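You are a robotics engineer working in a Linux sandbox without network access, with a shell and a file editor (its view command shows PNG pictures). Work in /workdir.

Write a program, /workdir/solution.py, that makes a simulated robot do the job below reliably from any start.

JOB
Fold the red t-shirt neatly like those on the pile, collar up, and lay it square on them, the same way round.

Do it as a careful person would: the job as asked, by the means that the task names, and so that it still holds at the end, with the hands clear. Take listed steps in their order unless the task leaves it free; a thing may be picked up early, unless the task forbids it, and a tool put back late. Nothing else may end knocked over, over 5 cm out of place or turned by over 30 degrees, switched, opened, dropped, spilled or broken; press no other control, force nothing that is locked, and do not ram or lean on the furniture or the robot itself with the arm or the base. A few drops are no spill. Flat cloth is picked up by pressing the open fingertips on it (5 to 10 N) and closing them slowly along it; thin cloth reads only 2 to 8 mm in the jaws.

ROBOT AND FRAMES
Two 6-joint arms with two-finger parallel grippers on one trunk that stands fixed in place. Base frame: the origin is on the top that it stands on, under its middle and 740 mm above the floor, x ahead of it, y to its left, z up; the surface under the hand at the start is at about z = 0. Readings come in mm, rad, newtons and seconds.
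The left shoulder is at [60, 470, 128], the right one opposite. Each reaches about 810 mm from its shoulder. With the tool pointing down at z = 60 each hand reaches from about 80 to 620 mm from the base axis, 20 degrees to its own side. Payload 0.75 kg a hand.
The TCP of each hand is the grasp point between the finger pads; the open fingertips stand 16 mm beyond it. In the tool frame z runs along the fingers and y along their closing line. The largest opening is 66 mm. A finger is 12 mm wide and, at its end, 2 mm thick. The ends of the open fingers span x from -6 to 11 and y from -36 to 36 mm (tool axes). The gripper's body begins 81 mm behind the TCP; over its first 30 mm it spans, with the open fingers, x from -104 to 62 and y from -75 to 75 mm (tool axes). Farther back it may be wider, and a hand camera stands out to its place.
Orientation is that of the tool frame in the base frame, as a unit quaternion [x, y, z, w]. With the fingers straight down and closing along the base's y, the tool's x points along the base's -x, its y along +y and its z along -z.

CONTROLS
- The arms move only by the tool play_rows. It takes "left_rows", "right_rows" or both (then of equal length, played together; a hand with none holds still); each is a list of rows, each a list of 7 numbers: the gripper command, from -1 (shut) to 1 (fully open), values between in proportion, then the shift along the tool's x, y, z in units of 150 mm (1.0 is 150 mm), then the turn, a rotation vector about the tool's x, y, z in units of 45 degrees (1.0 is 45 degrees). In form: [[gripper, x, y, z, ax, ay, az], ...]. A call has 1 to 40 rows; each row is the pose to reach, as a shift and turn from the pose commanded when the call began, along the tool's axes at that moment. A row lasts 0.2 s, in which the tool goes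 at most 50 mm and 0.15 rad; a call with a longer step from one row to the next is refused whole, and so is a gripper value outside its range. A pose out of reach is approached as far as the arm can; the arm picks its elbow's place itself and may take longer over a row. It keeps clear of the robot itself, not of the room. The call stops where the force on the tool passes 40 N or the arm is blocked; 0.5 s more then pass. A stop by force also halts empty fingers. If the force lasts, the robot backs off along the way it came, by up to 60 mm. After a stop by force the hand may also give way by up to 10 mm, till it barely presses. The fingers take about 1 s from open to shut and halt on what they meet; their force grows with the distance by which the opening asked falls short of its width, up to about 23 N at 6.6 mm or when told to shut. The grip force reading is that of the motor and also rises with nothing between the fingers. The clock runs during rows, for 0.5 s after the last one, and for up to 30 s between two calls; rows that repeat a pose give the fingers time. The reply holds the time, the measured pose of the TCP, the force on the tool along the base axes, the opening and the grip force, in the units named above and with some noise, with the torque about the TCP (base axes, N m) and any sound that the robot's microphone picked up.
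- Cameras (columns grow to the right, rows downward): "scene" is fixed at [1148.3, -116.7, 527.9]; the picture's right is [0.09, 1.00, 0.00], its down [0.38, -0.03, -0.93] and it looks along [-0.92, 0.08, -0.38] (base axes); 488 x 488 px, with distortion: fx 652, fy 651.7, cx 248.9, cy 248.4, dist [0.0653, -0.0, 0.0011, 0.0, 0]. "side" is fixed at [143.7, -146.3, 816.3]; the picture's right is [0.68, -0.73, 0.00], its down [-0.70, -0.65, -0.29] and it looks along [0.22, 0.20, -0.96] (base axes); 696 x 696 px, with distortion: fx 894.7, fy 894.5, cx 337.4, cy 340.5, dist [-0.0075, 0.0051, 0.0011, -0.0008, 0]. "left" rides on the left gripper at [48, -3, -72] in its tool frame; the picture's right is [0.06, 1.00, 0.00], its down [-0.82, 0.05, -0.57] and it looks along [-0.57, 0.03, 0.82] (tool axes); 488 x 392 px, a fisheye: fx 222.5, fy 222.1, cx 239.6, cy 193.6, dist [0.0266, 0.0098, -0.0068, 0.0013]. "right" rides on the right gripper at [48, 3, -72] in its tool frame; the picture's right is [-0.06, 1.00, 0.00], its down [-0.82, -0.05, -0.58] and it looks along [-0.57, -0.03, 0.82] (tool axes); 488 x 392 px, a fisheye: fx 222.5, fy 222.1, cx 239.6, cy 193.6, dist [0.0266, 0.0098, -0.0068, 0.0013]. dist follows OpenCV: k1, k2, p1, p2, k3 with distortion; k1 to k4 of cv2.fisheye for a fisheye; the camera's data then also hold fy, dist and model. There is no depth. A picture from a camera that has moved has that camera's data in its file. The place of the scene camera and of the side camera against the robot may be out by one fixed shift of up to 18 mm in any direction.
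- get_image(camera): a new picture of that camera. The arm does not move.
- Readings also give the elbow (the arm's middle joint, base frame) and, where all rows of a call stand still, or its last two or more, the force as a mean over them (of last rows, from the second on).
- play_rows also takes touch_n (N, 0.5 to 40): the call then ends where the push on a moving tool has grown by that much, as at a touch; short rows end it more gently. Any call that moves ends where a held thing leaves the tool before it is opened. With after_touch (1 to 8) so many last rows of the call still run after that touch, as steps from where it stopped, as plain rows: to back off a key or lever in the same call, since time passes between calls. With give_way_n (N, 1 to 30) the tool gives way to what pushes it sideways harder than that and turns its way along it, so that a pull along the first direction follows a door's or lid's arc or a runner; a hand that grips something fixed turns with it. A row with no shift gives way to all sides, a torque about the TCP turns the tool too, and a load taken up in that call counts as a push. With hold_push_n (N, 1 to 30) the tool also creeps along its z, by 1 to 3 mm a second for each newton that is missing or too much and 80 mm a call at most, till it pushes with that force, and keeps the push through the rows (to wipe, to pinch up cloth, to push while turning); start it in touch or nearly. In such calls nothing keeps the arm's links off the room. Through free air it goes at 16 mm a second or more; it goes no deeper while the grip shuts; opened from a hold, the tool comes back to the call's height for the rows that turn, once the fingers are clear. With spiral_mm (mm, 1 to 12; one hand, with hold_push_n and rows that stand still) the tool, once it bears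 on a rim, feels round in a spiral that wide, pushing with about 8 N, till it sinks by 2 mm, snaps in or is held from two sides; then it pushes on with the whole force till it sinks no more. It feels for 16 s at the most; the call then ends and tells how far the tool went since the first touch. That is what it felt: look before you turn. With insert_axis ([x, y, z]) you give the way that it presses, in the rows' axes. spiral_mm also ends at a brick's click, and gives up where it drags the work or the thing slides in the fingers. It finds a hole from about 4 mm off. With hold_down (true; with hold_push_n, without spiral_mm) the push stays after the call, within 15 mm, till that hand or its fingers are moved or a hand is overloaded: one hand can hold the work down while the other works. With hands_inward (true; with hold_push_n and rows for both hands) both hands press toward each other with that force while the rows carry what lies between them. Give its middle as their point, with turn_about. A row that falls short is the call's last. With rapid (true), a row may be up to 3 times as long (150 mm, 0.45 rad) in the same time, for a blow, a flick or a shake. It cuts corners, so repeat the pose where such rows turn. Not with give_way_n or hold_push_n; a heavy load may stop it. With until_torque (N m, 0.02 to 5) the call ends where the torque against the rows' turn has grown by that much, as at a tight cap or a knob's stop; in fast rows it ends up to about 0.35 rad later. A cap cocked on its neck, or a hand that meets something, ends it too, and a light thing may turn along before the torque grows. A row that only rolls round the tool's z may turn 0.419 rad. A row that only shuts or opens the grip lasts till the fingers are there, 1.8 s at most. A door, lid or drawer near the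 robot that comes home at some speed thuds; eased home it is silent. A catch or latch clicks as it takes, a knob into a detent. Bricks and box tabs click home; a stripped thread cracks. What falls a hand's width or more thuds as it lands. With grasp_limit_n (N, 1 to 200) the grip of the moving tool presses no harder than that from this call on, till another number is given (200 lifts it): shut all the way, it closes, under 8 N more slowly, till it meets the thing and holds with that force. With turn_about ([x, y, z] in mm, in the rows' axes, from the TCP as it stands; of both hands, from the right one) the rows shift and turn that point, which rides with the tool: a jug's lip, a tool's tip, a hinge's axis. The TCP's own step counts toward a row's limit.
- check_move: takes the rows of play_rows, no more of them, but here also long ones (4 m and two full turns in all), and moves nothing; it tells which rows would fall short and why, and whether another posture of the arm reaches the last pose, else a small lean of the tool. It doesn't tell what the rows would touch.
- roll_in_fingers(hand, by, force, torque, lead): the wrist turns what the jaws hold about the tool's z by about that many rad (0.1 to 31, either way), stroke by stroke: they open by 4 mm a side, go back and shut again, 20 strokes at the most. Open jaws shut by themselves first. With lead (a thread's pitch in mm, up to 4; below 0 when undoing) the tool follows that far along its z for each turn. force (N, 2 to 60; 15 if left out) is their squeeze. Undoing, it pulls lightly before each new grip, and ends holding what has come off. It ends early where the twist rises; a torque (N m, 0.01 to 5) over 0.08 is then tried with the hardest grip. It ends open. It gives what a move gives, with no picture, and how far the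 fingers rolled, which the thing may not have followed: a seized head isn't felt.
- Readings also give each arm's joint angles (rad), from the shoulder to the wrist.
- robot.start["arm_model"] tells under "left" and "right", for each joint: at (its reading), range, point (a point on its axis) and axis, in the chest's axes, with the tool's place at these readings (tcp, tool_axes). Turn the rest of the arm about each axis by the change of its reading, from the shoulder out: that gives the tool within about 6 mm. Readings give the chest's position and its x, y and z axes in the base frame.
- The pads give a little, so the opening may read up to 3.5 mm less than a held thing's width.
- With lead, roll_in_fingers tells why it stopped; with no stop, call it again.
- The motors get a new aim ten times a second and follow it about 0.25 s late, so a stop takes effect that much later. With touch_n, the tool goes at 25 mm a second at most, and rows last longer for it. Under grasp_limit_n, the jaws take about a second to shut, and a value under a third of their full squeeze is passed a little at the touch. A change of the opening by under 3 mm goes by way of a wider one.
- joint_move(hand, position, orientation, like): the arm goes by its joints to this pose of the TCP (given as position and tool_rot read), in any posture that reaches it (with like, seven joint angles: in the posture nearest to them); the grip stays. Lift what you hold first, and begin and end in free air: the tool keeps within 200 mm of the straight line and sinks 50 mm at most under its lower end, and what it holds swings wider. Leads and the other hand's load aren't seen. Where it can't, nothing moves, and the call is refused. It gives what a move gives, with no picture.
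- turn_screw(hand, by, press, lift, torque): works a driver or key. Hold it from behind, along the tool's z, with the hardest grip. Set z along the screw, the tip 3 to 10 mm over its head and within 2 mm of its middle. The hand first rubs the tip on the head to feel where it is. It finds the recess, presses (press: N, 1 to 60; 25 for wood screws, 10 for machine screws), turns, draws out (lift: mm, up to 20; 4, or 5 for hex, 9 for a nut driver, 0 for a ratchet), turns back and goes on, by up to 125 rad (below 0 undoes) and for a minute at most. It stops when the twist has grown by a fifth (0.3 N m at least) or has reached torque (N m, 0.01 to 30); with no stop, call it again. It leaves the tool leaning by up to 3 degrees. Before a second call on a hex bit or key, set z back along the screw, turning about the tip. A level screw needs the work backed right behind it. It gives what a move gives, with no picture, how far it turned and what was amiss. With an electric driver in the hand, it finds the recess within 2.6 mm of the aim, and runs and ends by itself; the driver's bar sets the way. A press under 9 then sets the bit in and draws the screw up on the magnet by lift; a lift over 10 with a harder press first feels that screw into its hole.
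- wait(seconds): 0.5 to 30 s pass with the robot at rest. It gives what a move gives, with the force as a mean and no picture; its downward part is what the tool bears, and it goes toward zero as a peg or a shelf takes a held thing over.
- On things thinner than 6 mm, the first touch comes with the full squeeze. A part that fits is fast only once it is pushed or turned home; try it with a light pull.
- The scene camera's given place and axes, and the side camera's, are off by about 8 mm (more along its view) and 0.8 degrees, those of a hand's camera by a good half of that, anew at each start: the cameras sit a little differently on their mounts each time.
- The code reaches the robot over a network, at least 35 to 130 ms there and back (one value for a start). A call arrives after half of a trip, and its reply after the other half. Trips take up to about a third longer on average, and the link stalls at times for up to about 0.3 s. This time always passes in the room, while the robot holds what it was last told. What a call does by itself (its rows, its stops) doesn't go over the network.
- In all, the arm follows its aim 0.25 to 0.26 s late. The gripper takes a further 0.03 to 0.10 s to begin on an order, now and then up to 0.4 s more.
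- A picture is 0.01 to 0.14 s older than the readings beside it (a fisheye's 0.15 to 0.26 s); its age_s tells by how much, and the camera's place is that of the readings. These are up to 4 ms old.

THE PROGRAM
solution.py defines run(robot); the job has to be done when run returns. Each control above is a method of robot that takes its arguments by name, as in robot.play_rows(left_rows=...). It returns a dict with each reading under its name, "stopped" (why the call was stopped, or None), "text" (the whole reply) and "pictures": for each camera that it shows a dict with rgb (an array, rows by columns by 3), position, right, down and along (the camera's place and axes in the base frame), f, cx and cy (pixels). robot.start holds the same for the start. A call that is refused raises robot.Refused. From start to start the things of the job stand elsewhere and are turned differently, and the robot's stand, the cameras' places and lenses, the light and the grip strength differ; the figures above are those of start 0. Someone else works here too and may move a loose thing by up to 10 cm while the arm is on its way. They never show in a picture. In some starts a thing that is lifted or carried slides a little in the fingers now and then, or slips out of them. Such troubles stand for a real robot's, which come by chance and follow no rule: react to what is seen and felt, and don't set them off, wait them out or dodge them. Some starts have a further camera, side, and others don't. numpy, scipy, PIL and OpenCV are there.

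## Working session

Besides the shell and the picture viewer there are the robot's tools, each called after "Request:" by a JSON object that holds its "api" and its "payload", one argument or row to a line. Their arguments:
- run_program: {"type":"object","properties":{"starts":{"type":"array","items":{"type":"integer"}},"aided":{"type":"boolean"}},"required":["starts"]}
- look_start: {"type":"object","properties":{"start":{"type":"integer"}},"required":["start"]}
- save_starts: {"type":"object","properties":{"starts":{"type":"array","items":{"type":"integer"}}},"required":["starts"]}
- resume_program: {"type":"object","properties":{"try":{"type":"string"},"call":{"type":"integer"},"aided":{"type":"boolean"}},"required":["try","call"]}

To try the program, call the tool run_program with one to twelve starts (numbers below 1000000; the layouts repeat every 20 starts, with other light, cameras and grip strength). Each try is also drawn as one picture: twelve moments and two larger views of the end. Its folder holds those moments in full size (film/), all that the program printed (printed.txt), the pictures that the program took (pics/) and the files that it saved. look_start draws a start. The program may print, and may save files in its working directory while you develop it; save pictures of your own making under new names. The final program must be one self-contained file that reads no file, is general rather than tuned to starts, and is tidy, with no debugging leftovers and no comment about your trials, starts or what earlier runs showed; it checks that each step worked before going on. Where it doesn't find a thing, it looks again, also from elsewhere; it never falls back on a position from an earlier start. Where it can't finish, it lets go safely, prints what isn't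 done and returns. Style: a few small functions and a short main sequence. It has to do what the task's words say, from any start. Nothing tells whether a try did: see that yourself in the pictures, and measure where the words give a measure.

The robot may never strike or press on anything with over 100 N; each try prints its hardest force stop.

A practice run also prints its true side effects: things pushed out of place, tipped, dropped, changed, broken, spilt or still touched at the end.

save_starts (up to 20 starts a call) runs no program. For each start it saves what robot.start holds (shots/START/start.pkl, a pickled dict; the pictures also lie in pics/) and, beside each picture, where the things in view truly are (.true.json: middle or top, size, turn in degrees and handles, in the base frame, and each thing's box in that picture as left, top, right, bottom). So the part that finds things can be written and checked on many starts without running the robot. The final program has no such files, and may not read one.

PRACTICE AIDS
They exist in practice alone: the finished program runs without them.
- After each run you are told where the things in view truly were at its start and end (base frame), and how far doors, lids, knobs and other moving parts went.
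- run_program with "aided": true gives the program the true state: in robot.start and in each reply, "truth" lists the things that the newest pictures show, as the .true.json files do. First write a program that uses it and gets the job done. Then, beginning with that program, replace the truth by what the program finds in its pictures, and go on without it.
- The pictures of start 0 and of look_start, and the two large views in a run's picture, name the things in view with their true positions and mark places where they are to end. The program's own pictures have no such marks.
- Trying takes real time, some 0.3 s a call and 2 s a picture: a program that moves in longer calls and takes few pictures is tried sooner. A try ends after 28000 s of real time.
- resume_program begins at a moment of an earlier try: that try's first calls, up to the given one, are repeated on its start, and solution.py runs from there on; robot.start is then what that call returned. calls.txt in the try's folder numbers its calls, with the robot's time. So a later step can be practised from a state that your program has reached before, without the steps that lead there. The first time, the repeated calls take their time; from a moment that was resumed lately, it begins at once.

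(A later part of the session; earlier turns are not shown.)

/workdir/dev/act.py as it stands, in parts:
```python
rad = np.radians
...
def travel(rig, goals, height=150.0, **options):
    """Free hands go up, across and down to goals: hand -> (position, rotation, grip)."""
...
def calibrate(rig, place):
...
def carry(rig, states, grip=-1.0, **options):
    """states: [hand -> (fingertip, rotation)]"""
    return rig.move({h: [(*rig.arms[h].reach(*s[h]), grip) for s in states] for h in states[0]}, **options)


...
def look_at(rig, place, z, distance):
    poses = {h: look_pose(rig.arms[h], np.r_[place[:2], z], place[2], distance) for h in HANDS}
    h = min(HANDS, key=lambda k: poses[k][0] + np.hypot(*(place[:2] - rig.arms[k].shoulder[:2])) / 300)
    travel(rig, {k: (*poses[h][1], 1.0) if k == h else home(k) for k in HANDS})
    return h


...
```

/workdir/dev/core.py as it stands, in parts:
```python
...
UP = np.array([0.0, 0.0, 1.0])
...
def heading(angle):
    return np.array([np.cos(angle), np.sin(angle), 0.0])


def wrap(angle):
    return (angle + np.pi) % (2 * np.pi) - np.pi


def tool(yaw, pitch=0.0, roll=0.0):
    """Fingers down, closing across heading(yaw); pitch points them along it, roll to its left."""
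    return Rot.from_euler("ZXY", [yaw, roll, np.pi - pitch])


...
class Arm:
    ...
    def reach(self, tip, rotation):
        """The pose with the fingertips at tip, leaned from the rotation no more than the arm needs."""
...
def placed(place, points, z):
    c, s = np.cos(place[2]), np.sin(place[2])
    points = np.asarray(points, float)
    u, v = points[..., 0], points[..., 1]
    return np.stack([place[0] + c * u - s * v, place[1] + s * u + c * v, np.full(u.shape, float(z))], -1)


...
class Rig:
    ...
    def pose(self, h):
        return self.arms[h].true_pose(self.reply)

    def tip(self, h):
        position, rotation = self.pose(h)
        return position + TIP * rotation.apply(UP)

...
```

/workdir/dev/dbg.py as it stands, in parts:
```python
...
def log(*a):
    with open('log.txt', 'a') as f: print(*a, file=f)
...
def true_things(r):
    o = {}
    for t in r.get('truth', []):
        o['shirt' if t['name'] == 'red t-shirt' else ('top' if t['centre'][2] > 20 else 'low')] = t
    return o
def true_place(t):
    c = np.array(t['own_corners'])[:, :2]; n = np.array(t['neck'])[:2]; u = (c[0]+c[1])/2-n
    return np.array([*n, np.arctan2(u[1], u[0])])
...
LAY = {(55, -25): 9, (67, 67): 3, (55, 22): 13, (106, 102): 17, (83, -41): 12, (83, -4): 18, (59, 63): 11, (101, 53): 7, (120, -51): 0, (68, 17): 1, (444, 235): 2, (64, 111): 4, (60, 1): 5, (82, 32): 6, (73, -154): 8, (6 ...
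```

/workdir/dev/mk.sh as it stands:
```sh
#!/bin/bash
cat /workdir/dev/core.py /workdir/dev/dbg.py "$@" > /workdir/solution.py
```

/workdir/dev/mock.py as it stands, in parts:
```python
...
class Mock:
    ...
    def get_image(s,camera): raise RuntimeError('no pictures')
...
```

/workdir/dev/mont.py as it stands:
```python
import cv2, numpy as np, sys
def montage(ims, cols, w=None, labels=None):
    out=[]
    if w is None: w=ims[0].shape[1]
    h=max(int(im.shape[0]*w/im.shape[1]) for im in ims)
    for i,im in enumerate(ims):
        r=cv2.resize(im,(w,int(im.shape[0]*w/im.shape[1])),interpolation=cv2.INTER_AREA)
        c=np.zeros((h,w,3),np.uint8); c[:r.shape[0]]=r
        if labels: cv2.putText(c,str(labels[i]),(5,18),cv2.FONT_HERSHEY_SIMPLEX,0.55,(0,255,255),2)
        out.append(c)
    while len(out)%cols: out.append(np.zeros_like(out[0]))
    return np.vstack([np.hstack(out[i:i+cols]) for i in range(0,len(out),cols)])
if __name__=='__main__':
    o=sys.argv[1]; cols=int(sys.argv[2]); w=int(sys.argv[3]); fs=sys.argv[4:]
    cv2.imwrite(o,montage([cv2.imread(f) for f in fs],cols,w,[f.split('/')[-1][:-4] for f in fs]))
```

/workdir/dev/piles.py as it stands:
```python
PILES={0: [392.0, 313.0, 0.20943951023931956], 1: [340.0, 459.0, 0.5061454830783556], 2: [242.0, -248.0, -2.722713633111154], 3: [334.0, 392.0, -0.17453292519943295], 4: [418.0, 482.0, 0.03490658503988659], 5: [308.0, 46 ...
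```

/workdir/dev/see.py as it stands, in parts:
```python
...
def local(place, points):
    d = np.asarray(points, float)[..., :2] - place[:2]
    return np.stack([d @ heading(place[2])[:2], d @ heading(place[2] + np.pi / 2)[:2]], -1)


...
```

```bash
cd /workdir; cat > dev/sheet.py <<'E'
import cv2,numpy as np,os,sys,glob
run,tags=sys.argv[1],sys.argv[2].split(',')
S=sys.argv[3].split(',') if len(sys.argv)>3 else sorted((d.split('start')[1] for d in glob.glob(f'/workdir/runs/{run}_start*')),key=int)
per=6 if len(S)>8 else max(len(S),1); sc=min(1.,1900/340/per); rows=[]
for i in range(0,len(S),per):
  for t in tags:
    r=[]
    for s in (S[i:i+per]+['']*per)[:per]:
        f=f'/workdir/runs/{run}_start{s}/m_{t}.png'
        im=cv2.imread(f) if os.path.exists(f) else np.zeros((520,340,3),np.uint8)
        if 'strip' not in t: im=im[105:415]
        im=cv2.resize(im,None,fx=sc,fy=sc,interpolation=cv2.INTER_AREA); cv2.putText(im,s+' '+t,(3,15),0,.5,(0,0,0),1)
        r.append(im)
    rows.append(np.hstack(r))
cv2.imwrite('/workdir/view/a.png',np.vstack(rows))
E
for s in 3 13 9 12 7 0 6 1 2 17 5 19; do echo "== $s"; grep -h "MEAS\|reach\|stopped\|stage\|PILE" runs/009_start$s/log.txt | sed "s/, None//g; s/\.0\b//g; s/[()']//g" | cut -c1-330; done; python3 dev/sheet.py 009 1strip,8laid
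```

```text
== 3
MEAS 2pile [327.  395.8] -9.1 [205.9 173.5] [47 77 93 91]
PILE before [shirt, [298, -44, 9], 28, top, [334, 392, 31], 80, low, [337, 405, 10], 78]
!stage 2 [334. 392.] [340. 200.]
MEAS 3pile [309.5 210.7] -5.7 [204.4 172.3] [62 77 93 95]
PILE staged [shirt, [298, -44, 9], 28, top, [313, 208, 31], 83, low, [314, 218, 10], 81]
MEAS 1strip [314.3 -49.1] -28.3 [438.6 149.9] [ 49  49 188 167]
MEAS 8laid [314.4 215.7] -5.5 [222.3 175. ] [32 71 89 34]
PILE laid [shirt, [330, 219, 60], 90, top, [314, 208, 31], 84, low, [315, 217, 10], 82]
MEAS 9done [341.8 393.6] -10.7 [221.6 173.1] [33 71 87 39]
PILE done [shirt, [361, 396, 59], 90, top, [343, 387, 31], 80, low, [346, 396, 10], 77]
== 13
MEAS 2pile [333.6 446.8] 1.7 [206.7 174.2] [53 77 92 92]
PILE before [shirt, [293, -45, 8], 24, top, [329, 444, 31], 92, low, [329, 452, 10], 89]
!stage 2.5 [329. 444.] [280. 240.]
MEAS 3pile [324.1 247. ] 7 [207.  173.6] [56 77 90 79]
PILE staged [shirt, [293, -45, 8], 24, top, [319, 246, 31], 96, low, [316, 247, 10], 94]
MEAS 1strip [313.9 -55.4] -27.6 [443.6 162.5] [ 60  68 195 193]
MEAS 8laid [339.5 249.9] 6.4 [226.3 172.1] [52 67 32 51]
PILE laid [shirt, [341, 255, 59], 85, top, [323, 246, 31], 99, low, [321, 245, 10], 96]
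MEAS 9done [332.6 442.9] 5.5 [227.5 166.1] [36 67 72 38]
PILE done [shirt, [335, 447, 59], 85, top, [317, 440, 31], 92, low, [317, 445, 10], 90]
== 9
MEAS 2pile [348.9 397.2] -19.4 [208.3 173.6] [31 74 87 87]
PILE before [shirt, [292, -50, 8], 25, top, [344, 394, 31], 70, low, [349, 399, 10], 68]
!stage 2.2 [344. 394.] [340. 180.]
MEAS 3pile [310.1 195.9] -14.7 [204.7 172.6] [50 75 89 90]
PILE staged [shirt, [292, -50, 8], 25, top, [302, 194, 31], 75, low, [306, 198, 10], 72]
MEAS 1strip [315.7 -55.3] -28.4 [440.7 160.8] [ 59  74 192 189]
MEAS 8laid [319.5 189.7] -12.4 [233.4 181.9] [26 75 40 79]
PILE laid [shirt, [331, 182, 58], 84, top, [303, 194, 31], 76, low, [306, 198, 10], 73]
MEAS 9done [365.  381.6] -17.3 [235.1 183.7] [18 73 54 77]
PILE done [shirt, [378, 372, 58], 84, top, [351, 386, 31], 71, low, [356, 386, 10], 68]
== 12
MEAS 2pile [398.8 409.2] 3.5 [205.8 173.4] [47 77 91 92]
PILE before [shirt, [288, -81, 8], 27, top, [394, 402, 31], 94, low, [392, 408, 10], 91]
!stage 2.5 [394. 402.] [300. 220.]
MEAS 3pile [385.3 231.4] 7.7 [209.6 173. ] [31 78 89 94]
PILE staged [shirt, [288, -81, 8], 27, top, [379, 225, 31], 98, low, [376, 222, 10], 96]
MEAS 1strip [308.9 -66.3] 26.9 [434.3 152.2] [ 51  69 177 177]
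t=87 real=557 | l [474. 307.  74.] e=[-7.  1. -7.] F=[-6.  1.  2.] w=6 | r [473. 180.  68.] e=[-19.   2.  -4.] F=[-7. -6.  6.] w=6.5  [right hand out of reach, approached as far as the arm can: row 20 row 20: joint 2 at its end 1 is at the shoulder; short by 12 mm and 0.017 rad]
t=88.8 real=593 | l [484. 308.  74.] e=[-31.  -2. -12.] F=[-7.  1.  0.] w=23.2 | r [480. 177.  69.] e=[-47.  -6.  -8.] F=[-4. -5.  5.] w=23.2  [right hand out of reach, approached as far as the arm can: row 1 row 1: joint 2 at its end 1 is at the shoulder; short by 8 mm and 0.017 rad]
MEAS 8laid [396. 244.] 9.3 [227.7 179. ] [38 73 97 27]
PILE laid [shirt, [397, 234, 58], 80, top, [379, 225, 31], 98, low, [376, 222, 10], 96]
MEAS 9done [385.8 402.4] 4.9 [223.6 178.4] [ 33  75 101  29]
PILE done [shirt, [391, 393, 58], 80, top, [373, 385, 31], 94, low, [370, 388, 10], 91]
== 7
MEAS 2pile [344.8 439.4] -7.6 [206.  171.9] [29 76 90 90]
PILE before [shirt, [291, -51, 9], 28, top, [346, 432, 31], 83, low, [349, 447, 10], 80]
!stage 2.4 [346. 432.] [320. 220.]
MEAS 3pile [324.3 226.1] -1.7 [204.8 172.2] [40 77 91 94]
PILE staged [shirt, [291, -51, 9], 28, top, [320, 220, 31], 88, low, [321, 227, 10], 85]
MEAS 1strip [314.6 -57.2] -27.2 [444.7 156. ] [ 47  71 196 178]
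MEAS 8laid [331.3 236.9] -1.4 [220.4 219.1] [26 66 51 40]
PILE laid [shirt, [327, 228, 56], 87, top, [320, 220, 31], 88, low, [321, 227, 10], 85]
MEAS 9done [350.  442.4] -6.5 [222.6 218.7] [10 69 54 39]
PILE done [shirt, [351, 433, 55], 87, top, [344, 425, 31], 83, low, [344, 433, 10], 81]
== 0
MEAS 2pile [393.4 313.8] 13.5 [205.1 171.1] [53 74 89 66]
PILE before [shirt, [295, -74, 7], 26, top, [392, 313, 31], 102, low, [389, 315, 10], 99]
!stage 5.3 [392. 313.] [340. 220.]
MEAS 3pile [393.3 229.9] 17.4 [208.7 169.5] [33 75 89 38]
PILE staged [shirt, [295, -74, 7], 26, top, [394, 231, 31], 106, low, [392, 232, 10], 104]
MEAS 1strip [305.4 -69.6] 28.9 [433.4 168.1] [ 37  69 163 164]
t=85.9 real=487 | l [455. 325.  91.] e=[-17.  -1.   8.] F=[-5.  0.  0.] w=2.7 | r [477. 180.  89.] e=[-31.  -7.  17.] F=[-11. -11.   7.] w=2.9  [right hand out of reach, approached as far as the arm can: row 19 row 19: joint 2 at its end 1 is at the shoulder; short by 13 mm and 0 rad]
t=87.8 real=511 | l [464. 328.  92.] e=[-37.  -8.   5.] F=[-6.  1. -1.] w=16.7 | r [481. 179.  94.] e=[-55. -17.  17.] F=[-8. -8.  8.] w=16.9  [right hand out of reach, approached as far as the arm can: row 1 row 1: joint 2 at its end 1 is at the shoulder; short by 7 mm and 0.017 rad]
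t=90.2 real=522 | l [475. 328. 162.] e=[ 149.  119. -178.] F=[ 1. -1. -4.] w=16.7 | r [494. 180. 182.] e=[244. 450. -38.] F=[-12. -13.  14.] w=16.9  [right hand out of reach, approached as far as the arm can: row 1 row 1: joint 2 at its end 1 is at the shoulder; short by 4 mm and 0.087 rad]
MEAS 8laid [402.  231.9] 11 [201.5 111.3] [37 53 13 18]
PILE laid [shirt, [391, 245, 57], 85, top, [394, 231, 31], 106, low, [392, 232, 10], 104]
t=96.1 real=531 | l [459. 141. 150.] e=[ 53.  50. 127.] F=[ 8. -6. 11.] w=66  [left hand out of reach, approached as far as the arm can: row 1 row 1: the arm would meet the other arm; short by 7 mm and 0.017 rad]
t=102 real=538 | l [416. 226. 233.] e=[  93.  -73. -107.] F=[-7.  6. -4.] w=66 | r [536. 115.  69.] e=[ 286.  385. -151.] F=[-5. -4.  3.] w=66.1 stopped in row 4 right hand: the force on the tool passed its limit at 40 N the readings are from after the stop; the commanded pose is now the measured one 
MEAS 9done [390.1 243.4] 16.4 [206.4 196.5] [43 72 29 40]
PILE done [shirt, [391, 245, 57], 85, top, [394, 231, 31], 106, low, [392, 232, 10], 104]
== 6
MEAS 2pile [327.2 549.5] -18.3 [211.8 175.5] [25 74 89 89]
PILE before [shirt, [289, -44, 8], 25, top, [319, 549, 31], 71, low, [324, 555, 10], 69]
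!stage 3.7 [319. 549.] [340. 180.]
MEAS 3pile [329.3 187.7] -14.2 [208.7 174.7] [34 75 90 93]
PILE staged [shirt, [289, -44, 8], 25, top, [323, 190, 31], 75, low, [328, 192, 10], 72]
MEAS 1strip [309.5 -49.8] -28.1 [437.4 170.7] [ 58  70 188 166]
MEAS 8laid [341.1 191. ] -11.9 [229.2 187.8] [28 77 78 57]
PILE laid [shirt, [345, 188, 58], 84, top, [324, 191, 31], 76, low, [329, 193, 10], 74]
MEAS 9done [397.6 526.4] -28.1 [190.7 198.7] [ 3  5 78 40]
PILE done [shirt, [412, 505, 58], 83, top, [393, 515, 31], 55, low, [400, 510, 10], 52]
== 1
MEAS 2pile [348.8 459.3] 30.2 [206.2 171.2] [58 68 81 28]
PILE before [shirt, [283, -74, 7], 25, top, [340, 459, 31], 119, low, [338, 470, 10], 116]
!stage 7.4 [340. 459.] [300. 180.]
MEAS 3pile [363.  210.8] 5.9 [229.6 122.4] [ 0  7 25  6]
PILE staged [shirt, [283, -74, 7], 25, top, [420, 268, 31], 138, low, [421, 273, 10], 136]
MEAS 1strip [307.8 -67.7] 26.9 [432.5 160. ] [ 42  71 190 141]
MEAS 8laid [389.2 233.3] 1.2 [206.5 186.8] [50 43 86 14]
PILE laid [shirt, [382, 222, 52], 84, top, [420, 268, 31], 138, low, [421, 273, 10], 136]
MEAS 9done [407.2 494.2] 1.4 [210.3 214.9] [32 42 87  6]
PILE done [shirt, [404, 472, 52], 84, top, [447, 511, 31], 135, low, [447, 511, 10], 132]
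== 2
MEAS 2pile [ 241.3 -252.6] -153.2 [209.2 174.5] [62 59 84 13]
PILE before [shirt, [325, 75, 8], 27, top, [242, -248, 31], -66, low, [244, -258, 10], -69]
!stage 6.3 [ 242. -248.] [ 280. -200.]
t=52.1 real=272 | r [ 236. -375.   23.] e=[-28. -50.   1.] F=[-2. -2.  5.] w=65 stopped in row 6 right hand: the force on the tool passed its limit at 48 N the readings are from after the stop; the commanded pose is now the measured one 
t=53.2 real=273 | r [ 242. -373.   23.] e=[ -38.  -12. -101.] F=[ 4.  1. -1.] w=62 stopped in row 3 right hand: the force on the tool passed its limit at 43 N the readings are from after the stop; the commanded pose is now the measured one 
MEAS 3pile [ 242.6 -246.8] -154.6 [205.7 170.6] [63 68 81 25]
PILE staged [shirt, [325, 75, 8], 27, top, [241, -247, 31], -65, low, [244, -256, 10], -68]
MEAS 1strip [320.1  72.2] -152.5 [425.9 159.7] [ 38  52 177 188]
MEAS 8laid [ 233. -258.] -152.6 [207.  197.2] [59 66 59 23]
PILE laid [shirt, [215, -258, 55], 82, top, [241, -247, 31], -65, low, [244, -256, 10], -68]
MEAS 9done [ 232.5 -258.4] -152.3 [206.6 197.1] [58 63 62 24]
PILE done [shirt, [215, -258, 55], 82, top, [241, -247, 31], -65, low, [244, -256, 10], -68]
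== 17
MEAS 2pile [389.7 526.5] 6.5 [207.7 174.5] [35 77 91 92]
PILE before [shirt, [281, -62, 8], 29, top, [369, 534, 31], 98, low, [367, 537, 10], 96]
!stage 3.5 [369. 534.] [280. 200.]
MEAS 3pile [355.3 215.5] -10.1 [229.6 157.3] [ 0  7 31  7]
PILE staged [shirt, [281, -62, 8], 29, top, [408, 249, 31], 132, low, [409, 255, 10], 130]
MEAS 1strip [300.7 -55.2] 26 [430.4 155.9] [ 56  63 191 177]
MEAS 8laid [374.7 223.6] -8.8 [212.3 181.9] [46 25 84 27]
PILE laid [shirt, [361, 226, 55], 87, top, [409, 249, 31], 133, low, [409, 255, 10], 130]
MEAS 9done [436.5 536. ] 0 [203.4 210.5] [13 15 41 32]
PILE done [shirt, [446, 554, 55], 86, top, [499, 550, 31], 114, low, [495, 548, 10], 111]
== 5
MEAS 2pile [306.8 461.1] -28.2 [211.  174.2] [20 69 85 82]
PILE before [shirt, [292, -69, 7], 25, top, [308, 460, 31], 61, low, [315, 462, 10], 59]
!stage 5 [308. 460.] [280. 220.]
MEAS 3pile [231.1 257.8] -23.7 [204.9 172.6] [51 70 87 86]
PILE staged [shirt, [292, -69, 7], 25, top, [227, 258, 31], 65, low, [231, 255, 10], 63]
MEAS 1strip [307.9 -61.8] 27 [432.9 163.5] [ 59  65 191 194]
MEAS 8laid [246.7 257.8] -25.8 [218.7 194.3] [19 76 42 49]
PILE laid [shirt, [249, 250, 56], 81, top, [227, 258, 31], 65, low, [231, 255, 10], 63]
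MEAS 9done [331.6 452.6] -30.3 [218.8 198. ] [19 72 36 51]
PILE done [shirt, [337, 446, 55], 81, top, [315, 456, 31], 60, low, [320, 453, 10], 58]
== 19
MEAS 2pile [317.1 363.5] 6 [209.1 174.2] [35 76 90 87]
PILE before [shirt, [286, -41, 9], 30, top, [313, 364, 31], 95, low, [311, 370, 10], 92]
!stage 2.3 [313. 364.] [320. 220.]
MEAS 3pile [325.9 217.4] 7.9 [204.8 173.4] [62 78 91 94]
PILE staged [shirt, [286, -41, 9], 30, top, [318, 219, 31], 96, low, [316, 221, 10], 94]
MEAS 1strip [302.4 -53.2] -29.6 [431.7 153.3] [ 51  61 118 182]
MEAS 8laid [347.5 212.5] 5.5 [239.3 184.8] [25 59 37 73]
PILE laid [shirt, [356, 220, 59], 84, top, [324, 219, 31], 98, low, [322, 219, 10], 96]
MEAS 9done [339.5 349.7] 5.6 [242.1 175.8] [17 48 37 48]
PILE done [shirt, [347, 355, 59], 84, top, [315, 355, 31], 93, low, [313, 359, 10], 91]
```

View /workdir/view/a.png

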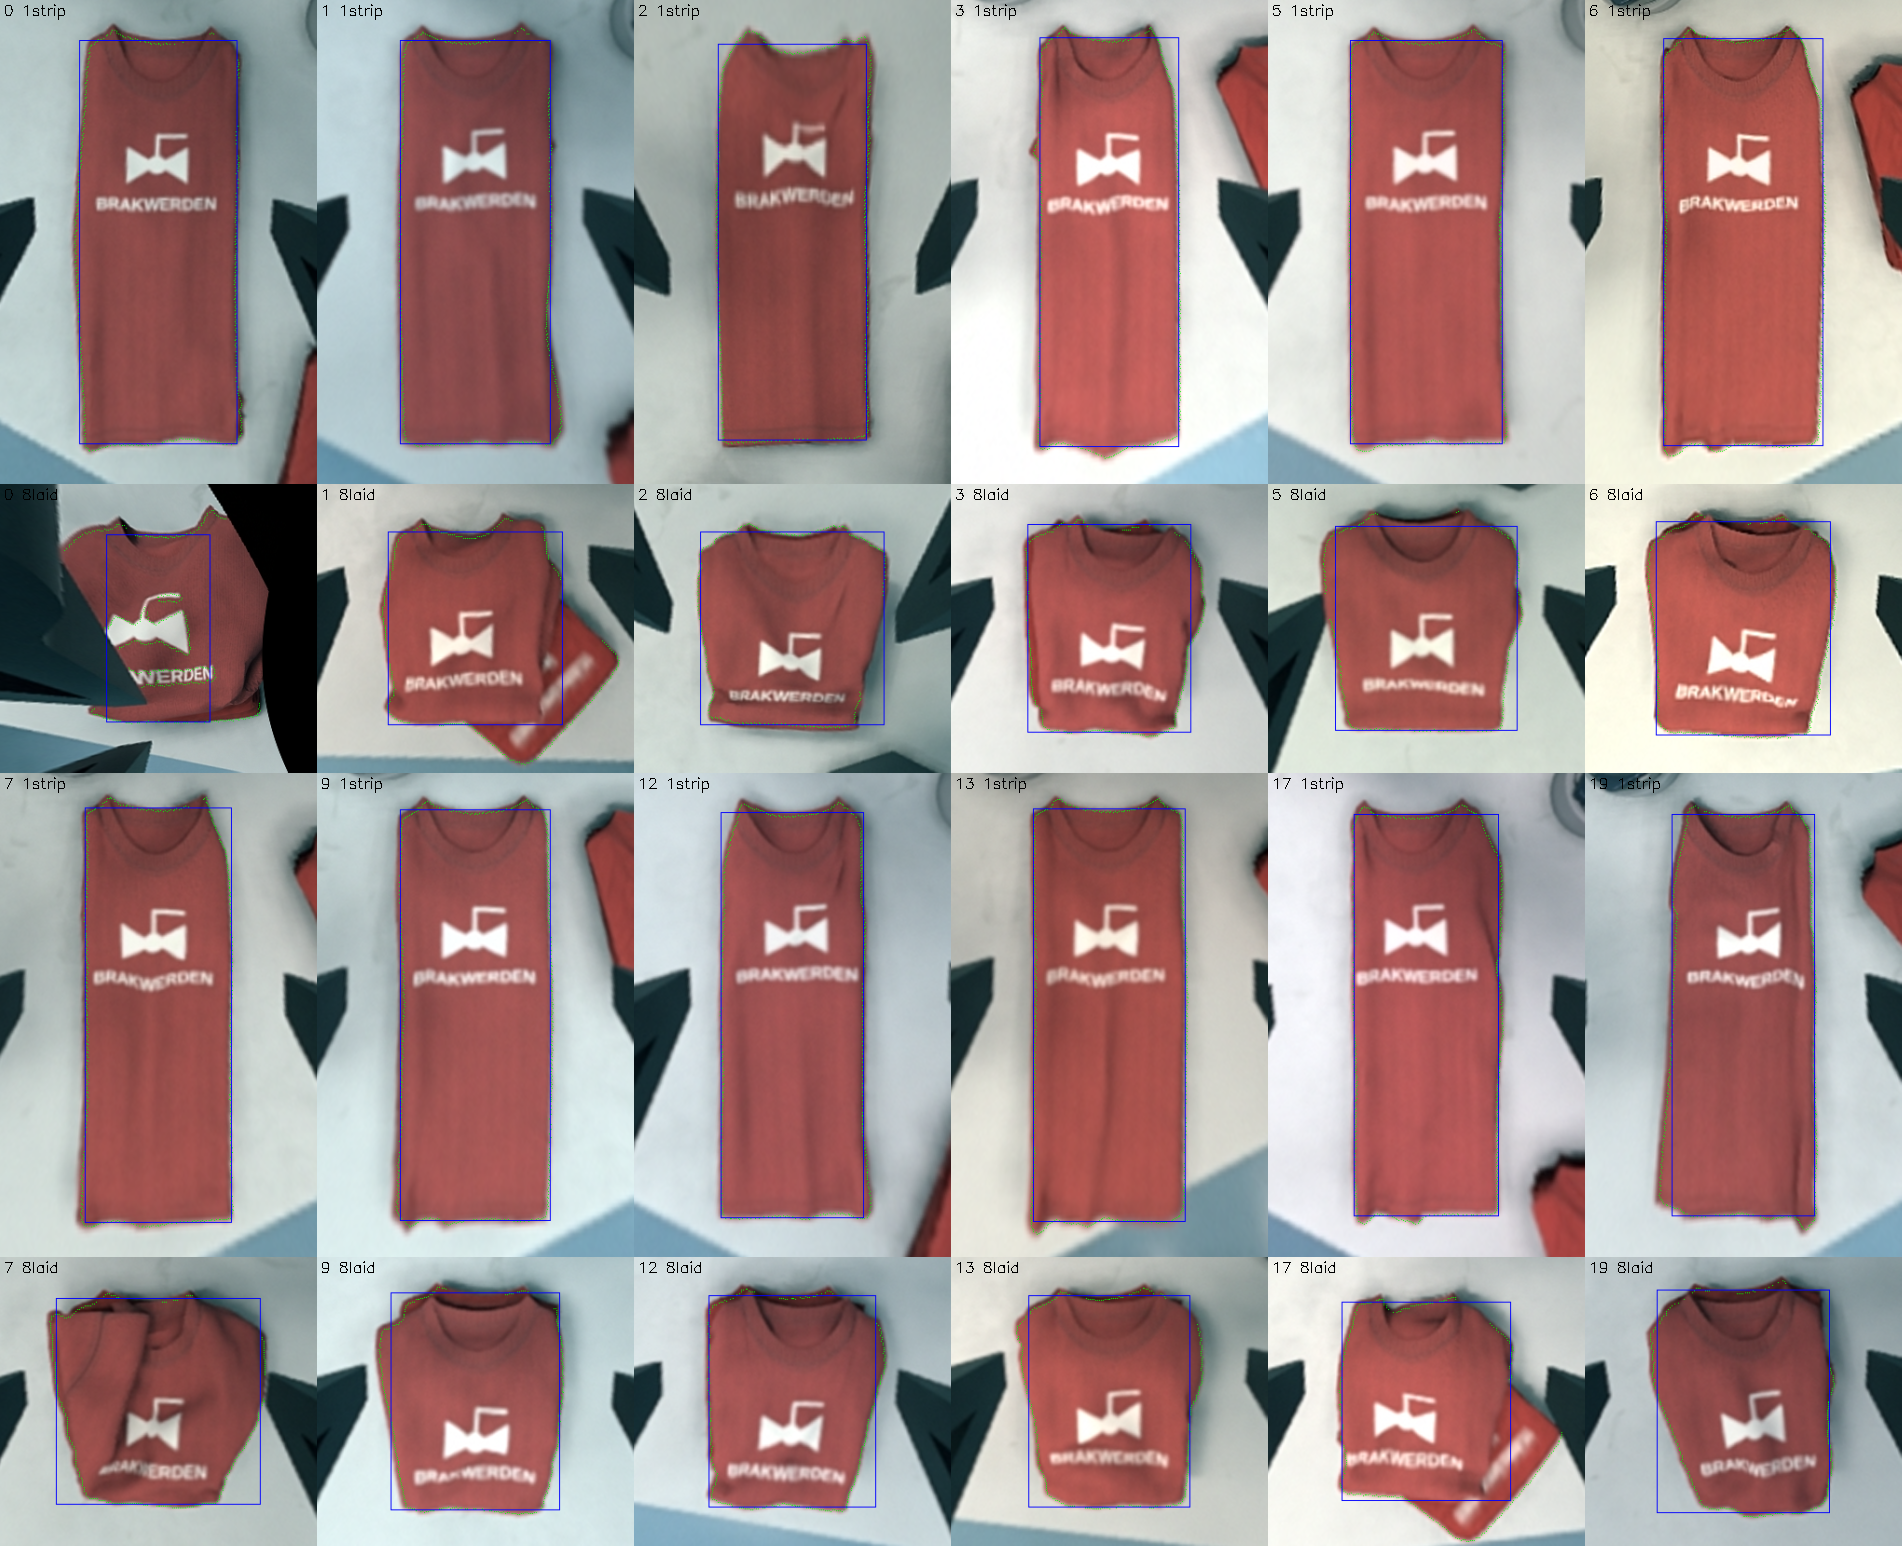

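```bash
cd /workdir; for s in 3 13 9 12 7 0 6 1 2 17 5 19; do echo -n "$s: "; python3 - <<E
import re
o=[]
for l in open('runs/009_start$s/log.txt'):
    w=[float(x) for x in re.findall(r'w=([\d.]+)',l)]
    if len(w)==2 and max(w)<12: o.append(w)
print(o)
E
done; grep -v survey runs/009_start2/log.txt | sed -n 14,22p | cut -c1-200; grep -A3 -i "t=5[0-3]" runs/009_start2/calls.txt | cut -c1-300 | head; sed -n 20,30p runs/009_start2/calls.txt | cut -c1-200; python3 dev/mont.py view/a.png 4 480 runs/009_start2/pics/0{28,29,30,31,32,33,34,35,36,37,38}_*.png runs/009_start2/film/0[456]*.png runs/009_start{13,3,9}/s_8laid_scene.png 2>&1 | tail -1
```

```text
3: [[6.5, 4.0], [3.8, 3.3], [4.0, 3.3], [3.8, 5.3], [3.3, 4.4], [3.3, 4.4]]
13: [[4.1, 4.2], [4.1, 4.2], [4.1, 4.2], [5.5, 6.4], [5.1, 4.9], [5.1, 5.2]]
9: [[4.3, 4.7], [4.2, 4.5], [4.2, 4.5], [4.5, 7.1], [4.4, 6.9], [4.4, 7.0]]
12: [[5.1, 4.5], [5.1, 4.5], [5.1, 4.5], [6.2, 6.9], [6.0, 6.6], [6.0, 6.5]]
7: [[4.3, 5.2], [4.1, 3.0], [4.1, 3.1], [1.9, 2.5], [1.9, 2.5], [1.9, 2.5]]
0: [[5.5, 3.2], [4.8, 3.1], [4.9, 3.0], [3.1, 5.6], [2.7, 3.8], [2.7, 2.9]]
6: [[6.1, 4.6], [4.0, 4.4], [3.9, 4.4], [4.2, 7.2], [4.4, 7.1], [4.4, 7.1]]
1: [[4.4, 6.1], [3.9, 5.0], [3.9, 4.7], [6.7, 6.4], [6.8, 6.3], [6.8, 6.2]]
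2: [[4.4, 3.9], [4.3, 3.6], [4.3, 3.7], [4.5, 6.9], [4.3, 6.6], [4.3, 6.6]]
17: [[5.6, 6.0], [5.1, 3.7], [5.1, 3.3], [6.1, 7.4], [4.7, 6.7], [4.7, 7.0]]
5: [[3.8, 5.1], [4.1, 3.5], [4.1, 3.5], [6.2, 6.9], [5.9, 6.4], [5.9, 6.3]]
19: [[3.6, 5.0], [3.3, 4.5], [3.5, 4.4], [6.9, 4.5], [6.7, 4.1], [6.7, 4.2]]
t=39.6 real=259 | l [503.  87.  76.] e=[ -1.   5. -30.] F=[ 6. -5. -2.] w=19.4 | r [183. -91.  91.] e=[ -1.  -1. -15.] F=[ 0.  1. -4.] w=19.8  
t=43.3 real=263 | l [250. 269. 229.] e=[ 0. -1.  9.] F=[ 4. -4.  1.] w=65.5 | r [ 176. -281.  324.] e=[-2. -4.  1.] F=[-0.  1. -4.] w=66.0  
MEAS 2pile [ 241.3 -252.6] -153.2 [209.2 174.5] [62 59 84 13]
PILE before [('shirt', [325.0, 75.0, 8.0], None, 27.0), ('top', [242.0, -248.0, 31.0], -66.0, None), ('low', [244.0, -258.0, 10.0], -69.0, None)]
!stage 6.3 [ 242. -248.] [ 280. -200.]
t=48.5 real=269 | r [ 238. -400.  121.] e=[-0. -1.  7.] F=[ 0. -1.  2.] w=66.0  
t=50.2 real=270 | r [ 241. -398.   24.] e=[3. 1. 1.] F=[ 1. -1.  3.] w=66.0  
t=52.1 real=272 | r [ 236. -375.   23.] e=[-28. -50.   1.] F=[-2. -2.  5.] w=65.0 stopped in row 6 (right hand): the force on the tool passed its limit at 48 N (the readings are from after the stop); 
t=53.2 real=273 | r [ 242. -373.   23.] e=[ -38.  -12. -101.] F=[ 4.  1. -1.] w=62.0 stopped in row 3 (right hand): the force on the tool passed its limit at 43 N (the readings are from after the stop
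20 39.6 s play_rows
21 43.3 s play_rows
22 43.4 s get_image
23 43.7 s get_image
24 48.5 s play_rows
25 50.2 s play_rows
26 52.1 s play_rows
27 53.2 s play_rows
28 57.9 s play_rows
29 58.0 s get_image
30 58.3 s get_image
AttributeError: 'NoneType' object has no attribute 'shape'
```

```bash
cd /workdir; python3 dev/mont.py view/a.png 4 480 $(ls runs/009_start2/pics/0{2[2-9],3[0-8]}_*.png 2>/dev/null | head -2) runs/009_start2/film/0[45]*.png runs/009_start{13,3,9,2}/s_8laid_scene.png
```

```text
(no output)
```

View /workdir/view/a.png

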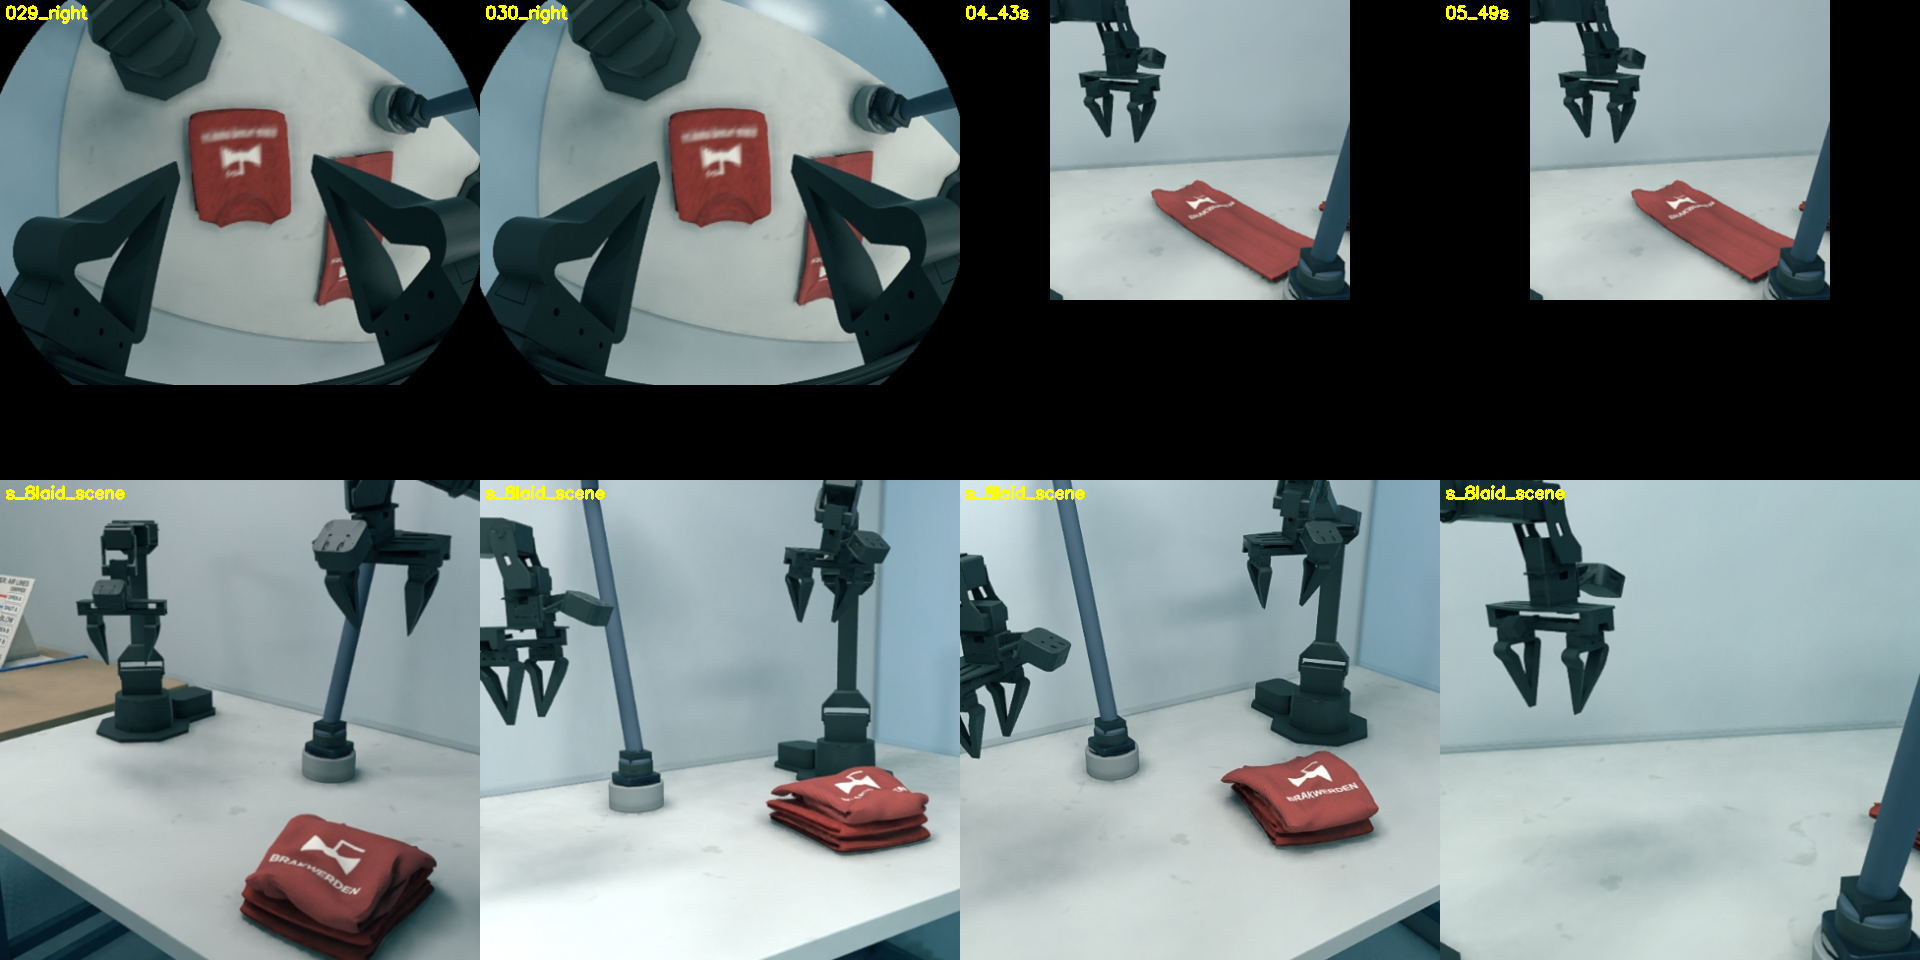

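```bash
cd /workdir; cat > dev/e8.py <<'E'
def mock_setup(m, l):
    global truth_pile
    Rig.survey = lambda self, h, o, z, place: None
    truth_pile = lambda rig, h, guess: (guess, guess)
def truth_pile(rig, h, guess):
    for c in (h, 'side', 'scene', 'left', 'right'):
        T = true_things(rig.robot.get_image(camera=c))
        if 'top' in T and 'low' in T: return [np.array([*T[k]['centre'][:2], wrap(rad(T[k]['yaw']-90))]) for k in ('top', 'low')]
    log('unseen'); return guess, guess
def arc(place, way, length, turn, f):
    chord = f*length*np.sinc(f*turn/2/np.pi)
    return np.r_[place[:2]+chord*heading(place[2]+way+f*turn/2)[:2], place[2]+f*turn]
def shove(rig, h, place, way, length, turn, lead, pitch, z=8, c2=5500):
    depth = 101 if abs(np.sin(way)) > .5 else 118
    e = -c2*turn/length
    def at(f, gap, z):
        p = arc(place, way, length, turn, f); p[2] += way
        return {h: (placed(p, (-depth-gap, e), z), tool(p[2]+(lead < 0)*np.pi, lead*rad(pitch)))}
    travel(rig, {h: (*rig.arms[h].reach(*at(0, 30, 100)[h]), 1.0)}, 140)
    carry(rig, [at(0, 30, z)], 1.0, step=20)
    r = carry(rig, [at(f, 0, z) for f in np.linspace(0, 1, 7)], 1.0, step=14, resume=True)
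    R = rig.pose(h)[1]; t = rig.tip(h); d = heading(place[2]+way+turn)
    carry(rig, [{h: (t-25*d+8*UP, R)}, {h: (t-35*d+100*UP, R)}], 1.0, step=25)
    goal = arc(place, way, length, turn, 1)
    look_at(rig, goal, 38, 380)
    top, low = truth_pile(rig, h, goal)
    log('PUSH', round(np.degrees(way)), length, round(np.degrees(turn)), lead, pitch, z, '-> err', local(goal, top).round(), round(np.degrees(wrap(top[2]-goal[2]))), 'low', local(top, low).round(), round(np.degrees(wrap(low[2]-top[2]))), 'at', top[:2], r['stopped'] and 'STOP')
    return top
def run(robot):
    T = true_things(robot.start); rig = Rig(robot)
    tp = true_place(T['shirt']); s = LAY[(int(tp[0]), int(tp[1]))]
    pile = np.array(PILES[s]); calibrate(rig, tp+[3, -3, 0.01])
    k = int(abs(robot.start['left_force'][0])*10+abs(robot.start['right_force'][2])*10+abs(robot.start['left_force'][1])*10) % 3
    log('variant', k)
    Q = np.pi/2; h = 'left'
    if s == 2:
        h = 'right'
        for z, pitch in ((8, 25), (14, 25), (14, 12), (25, 12)):
            pile = shove(rig, h, pile, Q, 50, 0.001, -1, 28, z)
            pile = shove(rig, h, pile, -Q, 50, 0.001, 1, pitch, z)
        return
    pitch, back, z = [(25, 28, 8), (15, 22, 12), (25, 28, 14)][k]
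    if s == 8: pile = shove(rig, h, pile, 0, 70, 0.001, 1, pitch, z)
    pile = shove(rig, h, pile, Q, 520-pile[1], -pile[2]+1e-3, -1, back, z)
    for L, t in ((240, -35), (240, -55), (200, 25), (150, -45)):
        a = pile[2]
        pile = shove(rig, h, pile, -Q, L, rad(t), 1, pitch, z)
        pile = shove(rig, h, pile, Q, L, wrap(-pile[2])+1e-3, -1, back, z)
    pile = shove(rig, h, pile, np.pi, 40, 0.001, -1, back, z)
E
dev/mk.sh dev/see.py dev/act.py dev/piles.py dev/e8.py; python3 dev/mock.py 8 19 2
```

```text
layout 8 calls 59 rows 761
layout 19 calls 54 rows 713
     travel 394 13 {'l bend': (12, -2)}
layout 2 calls 44 rows 490
```

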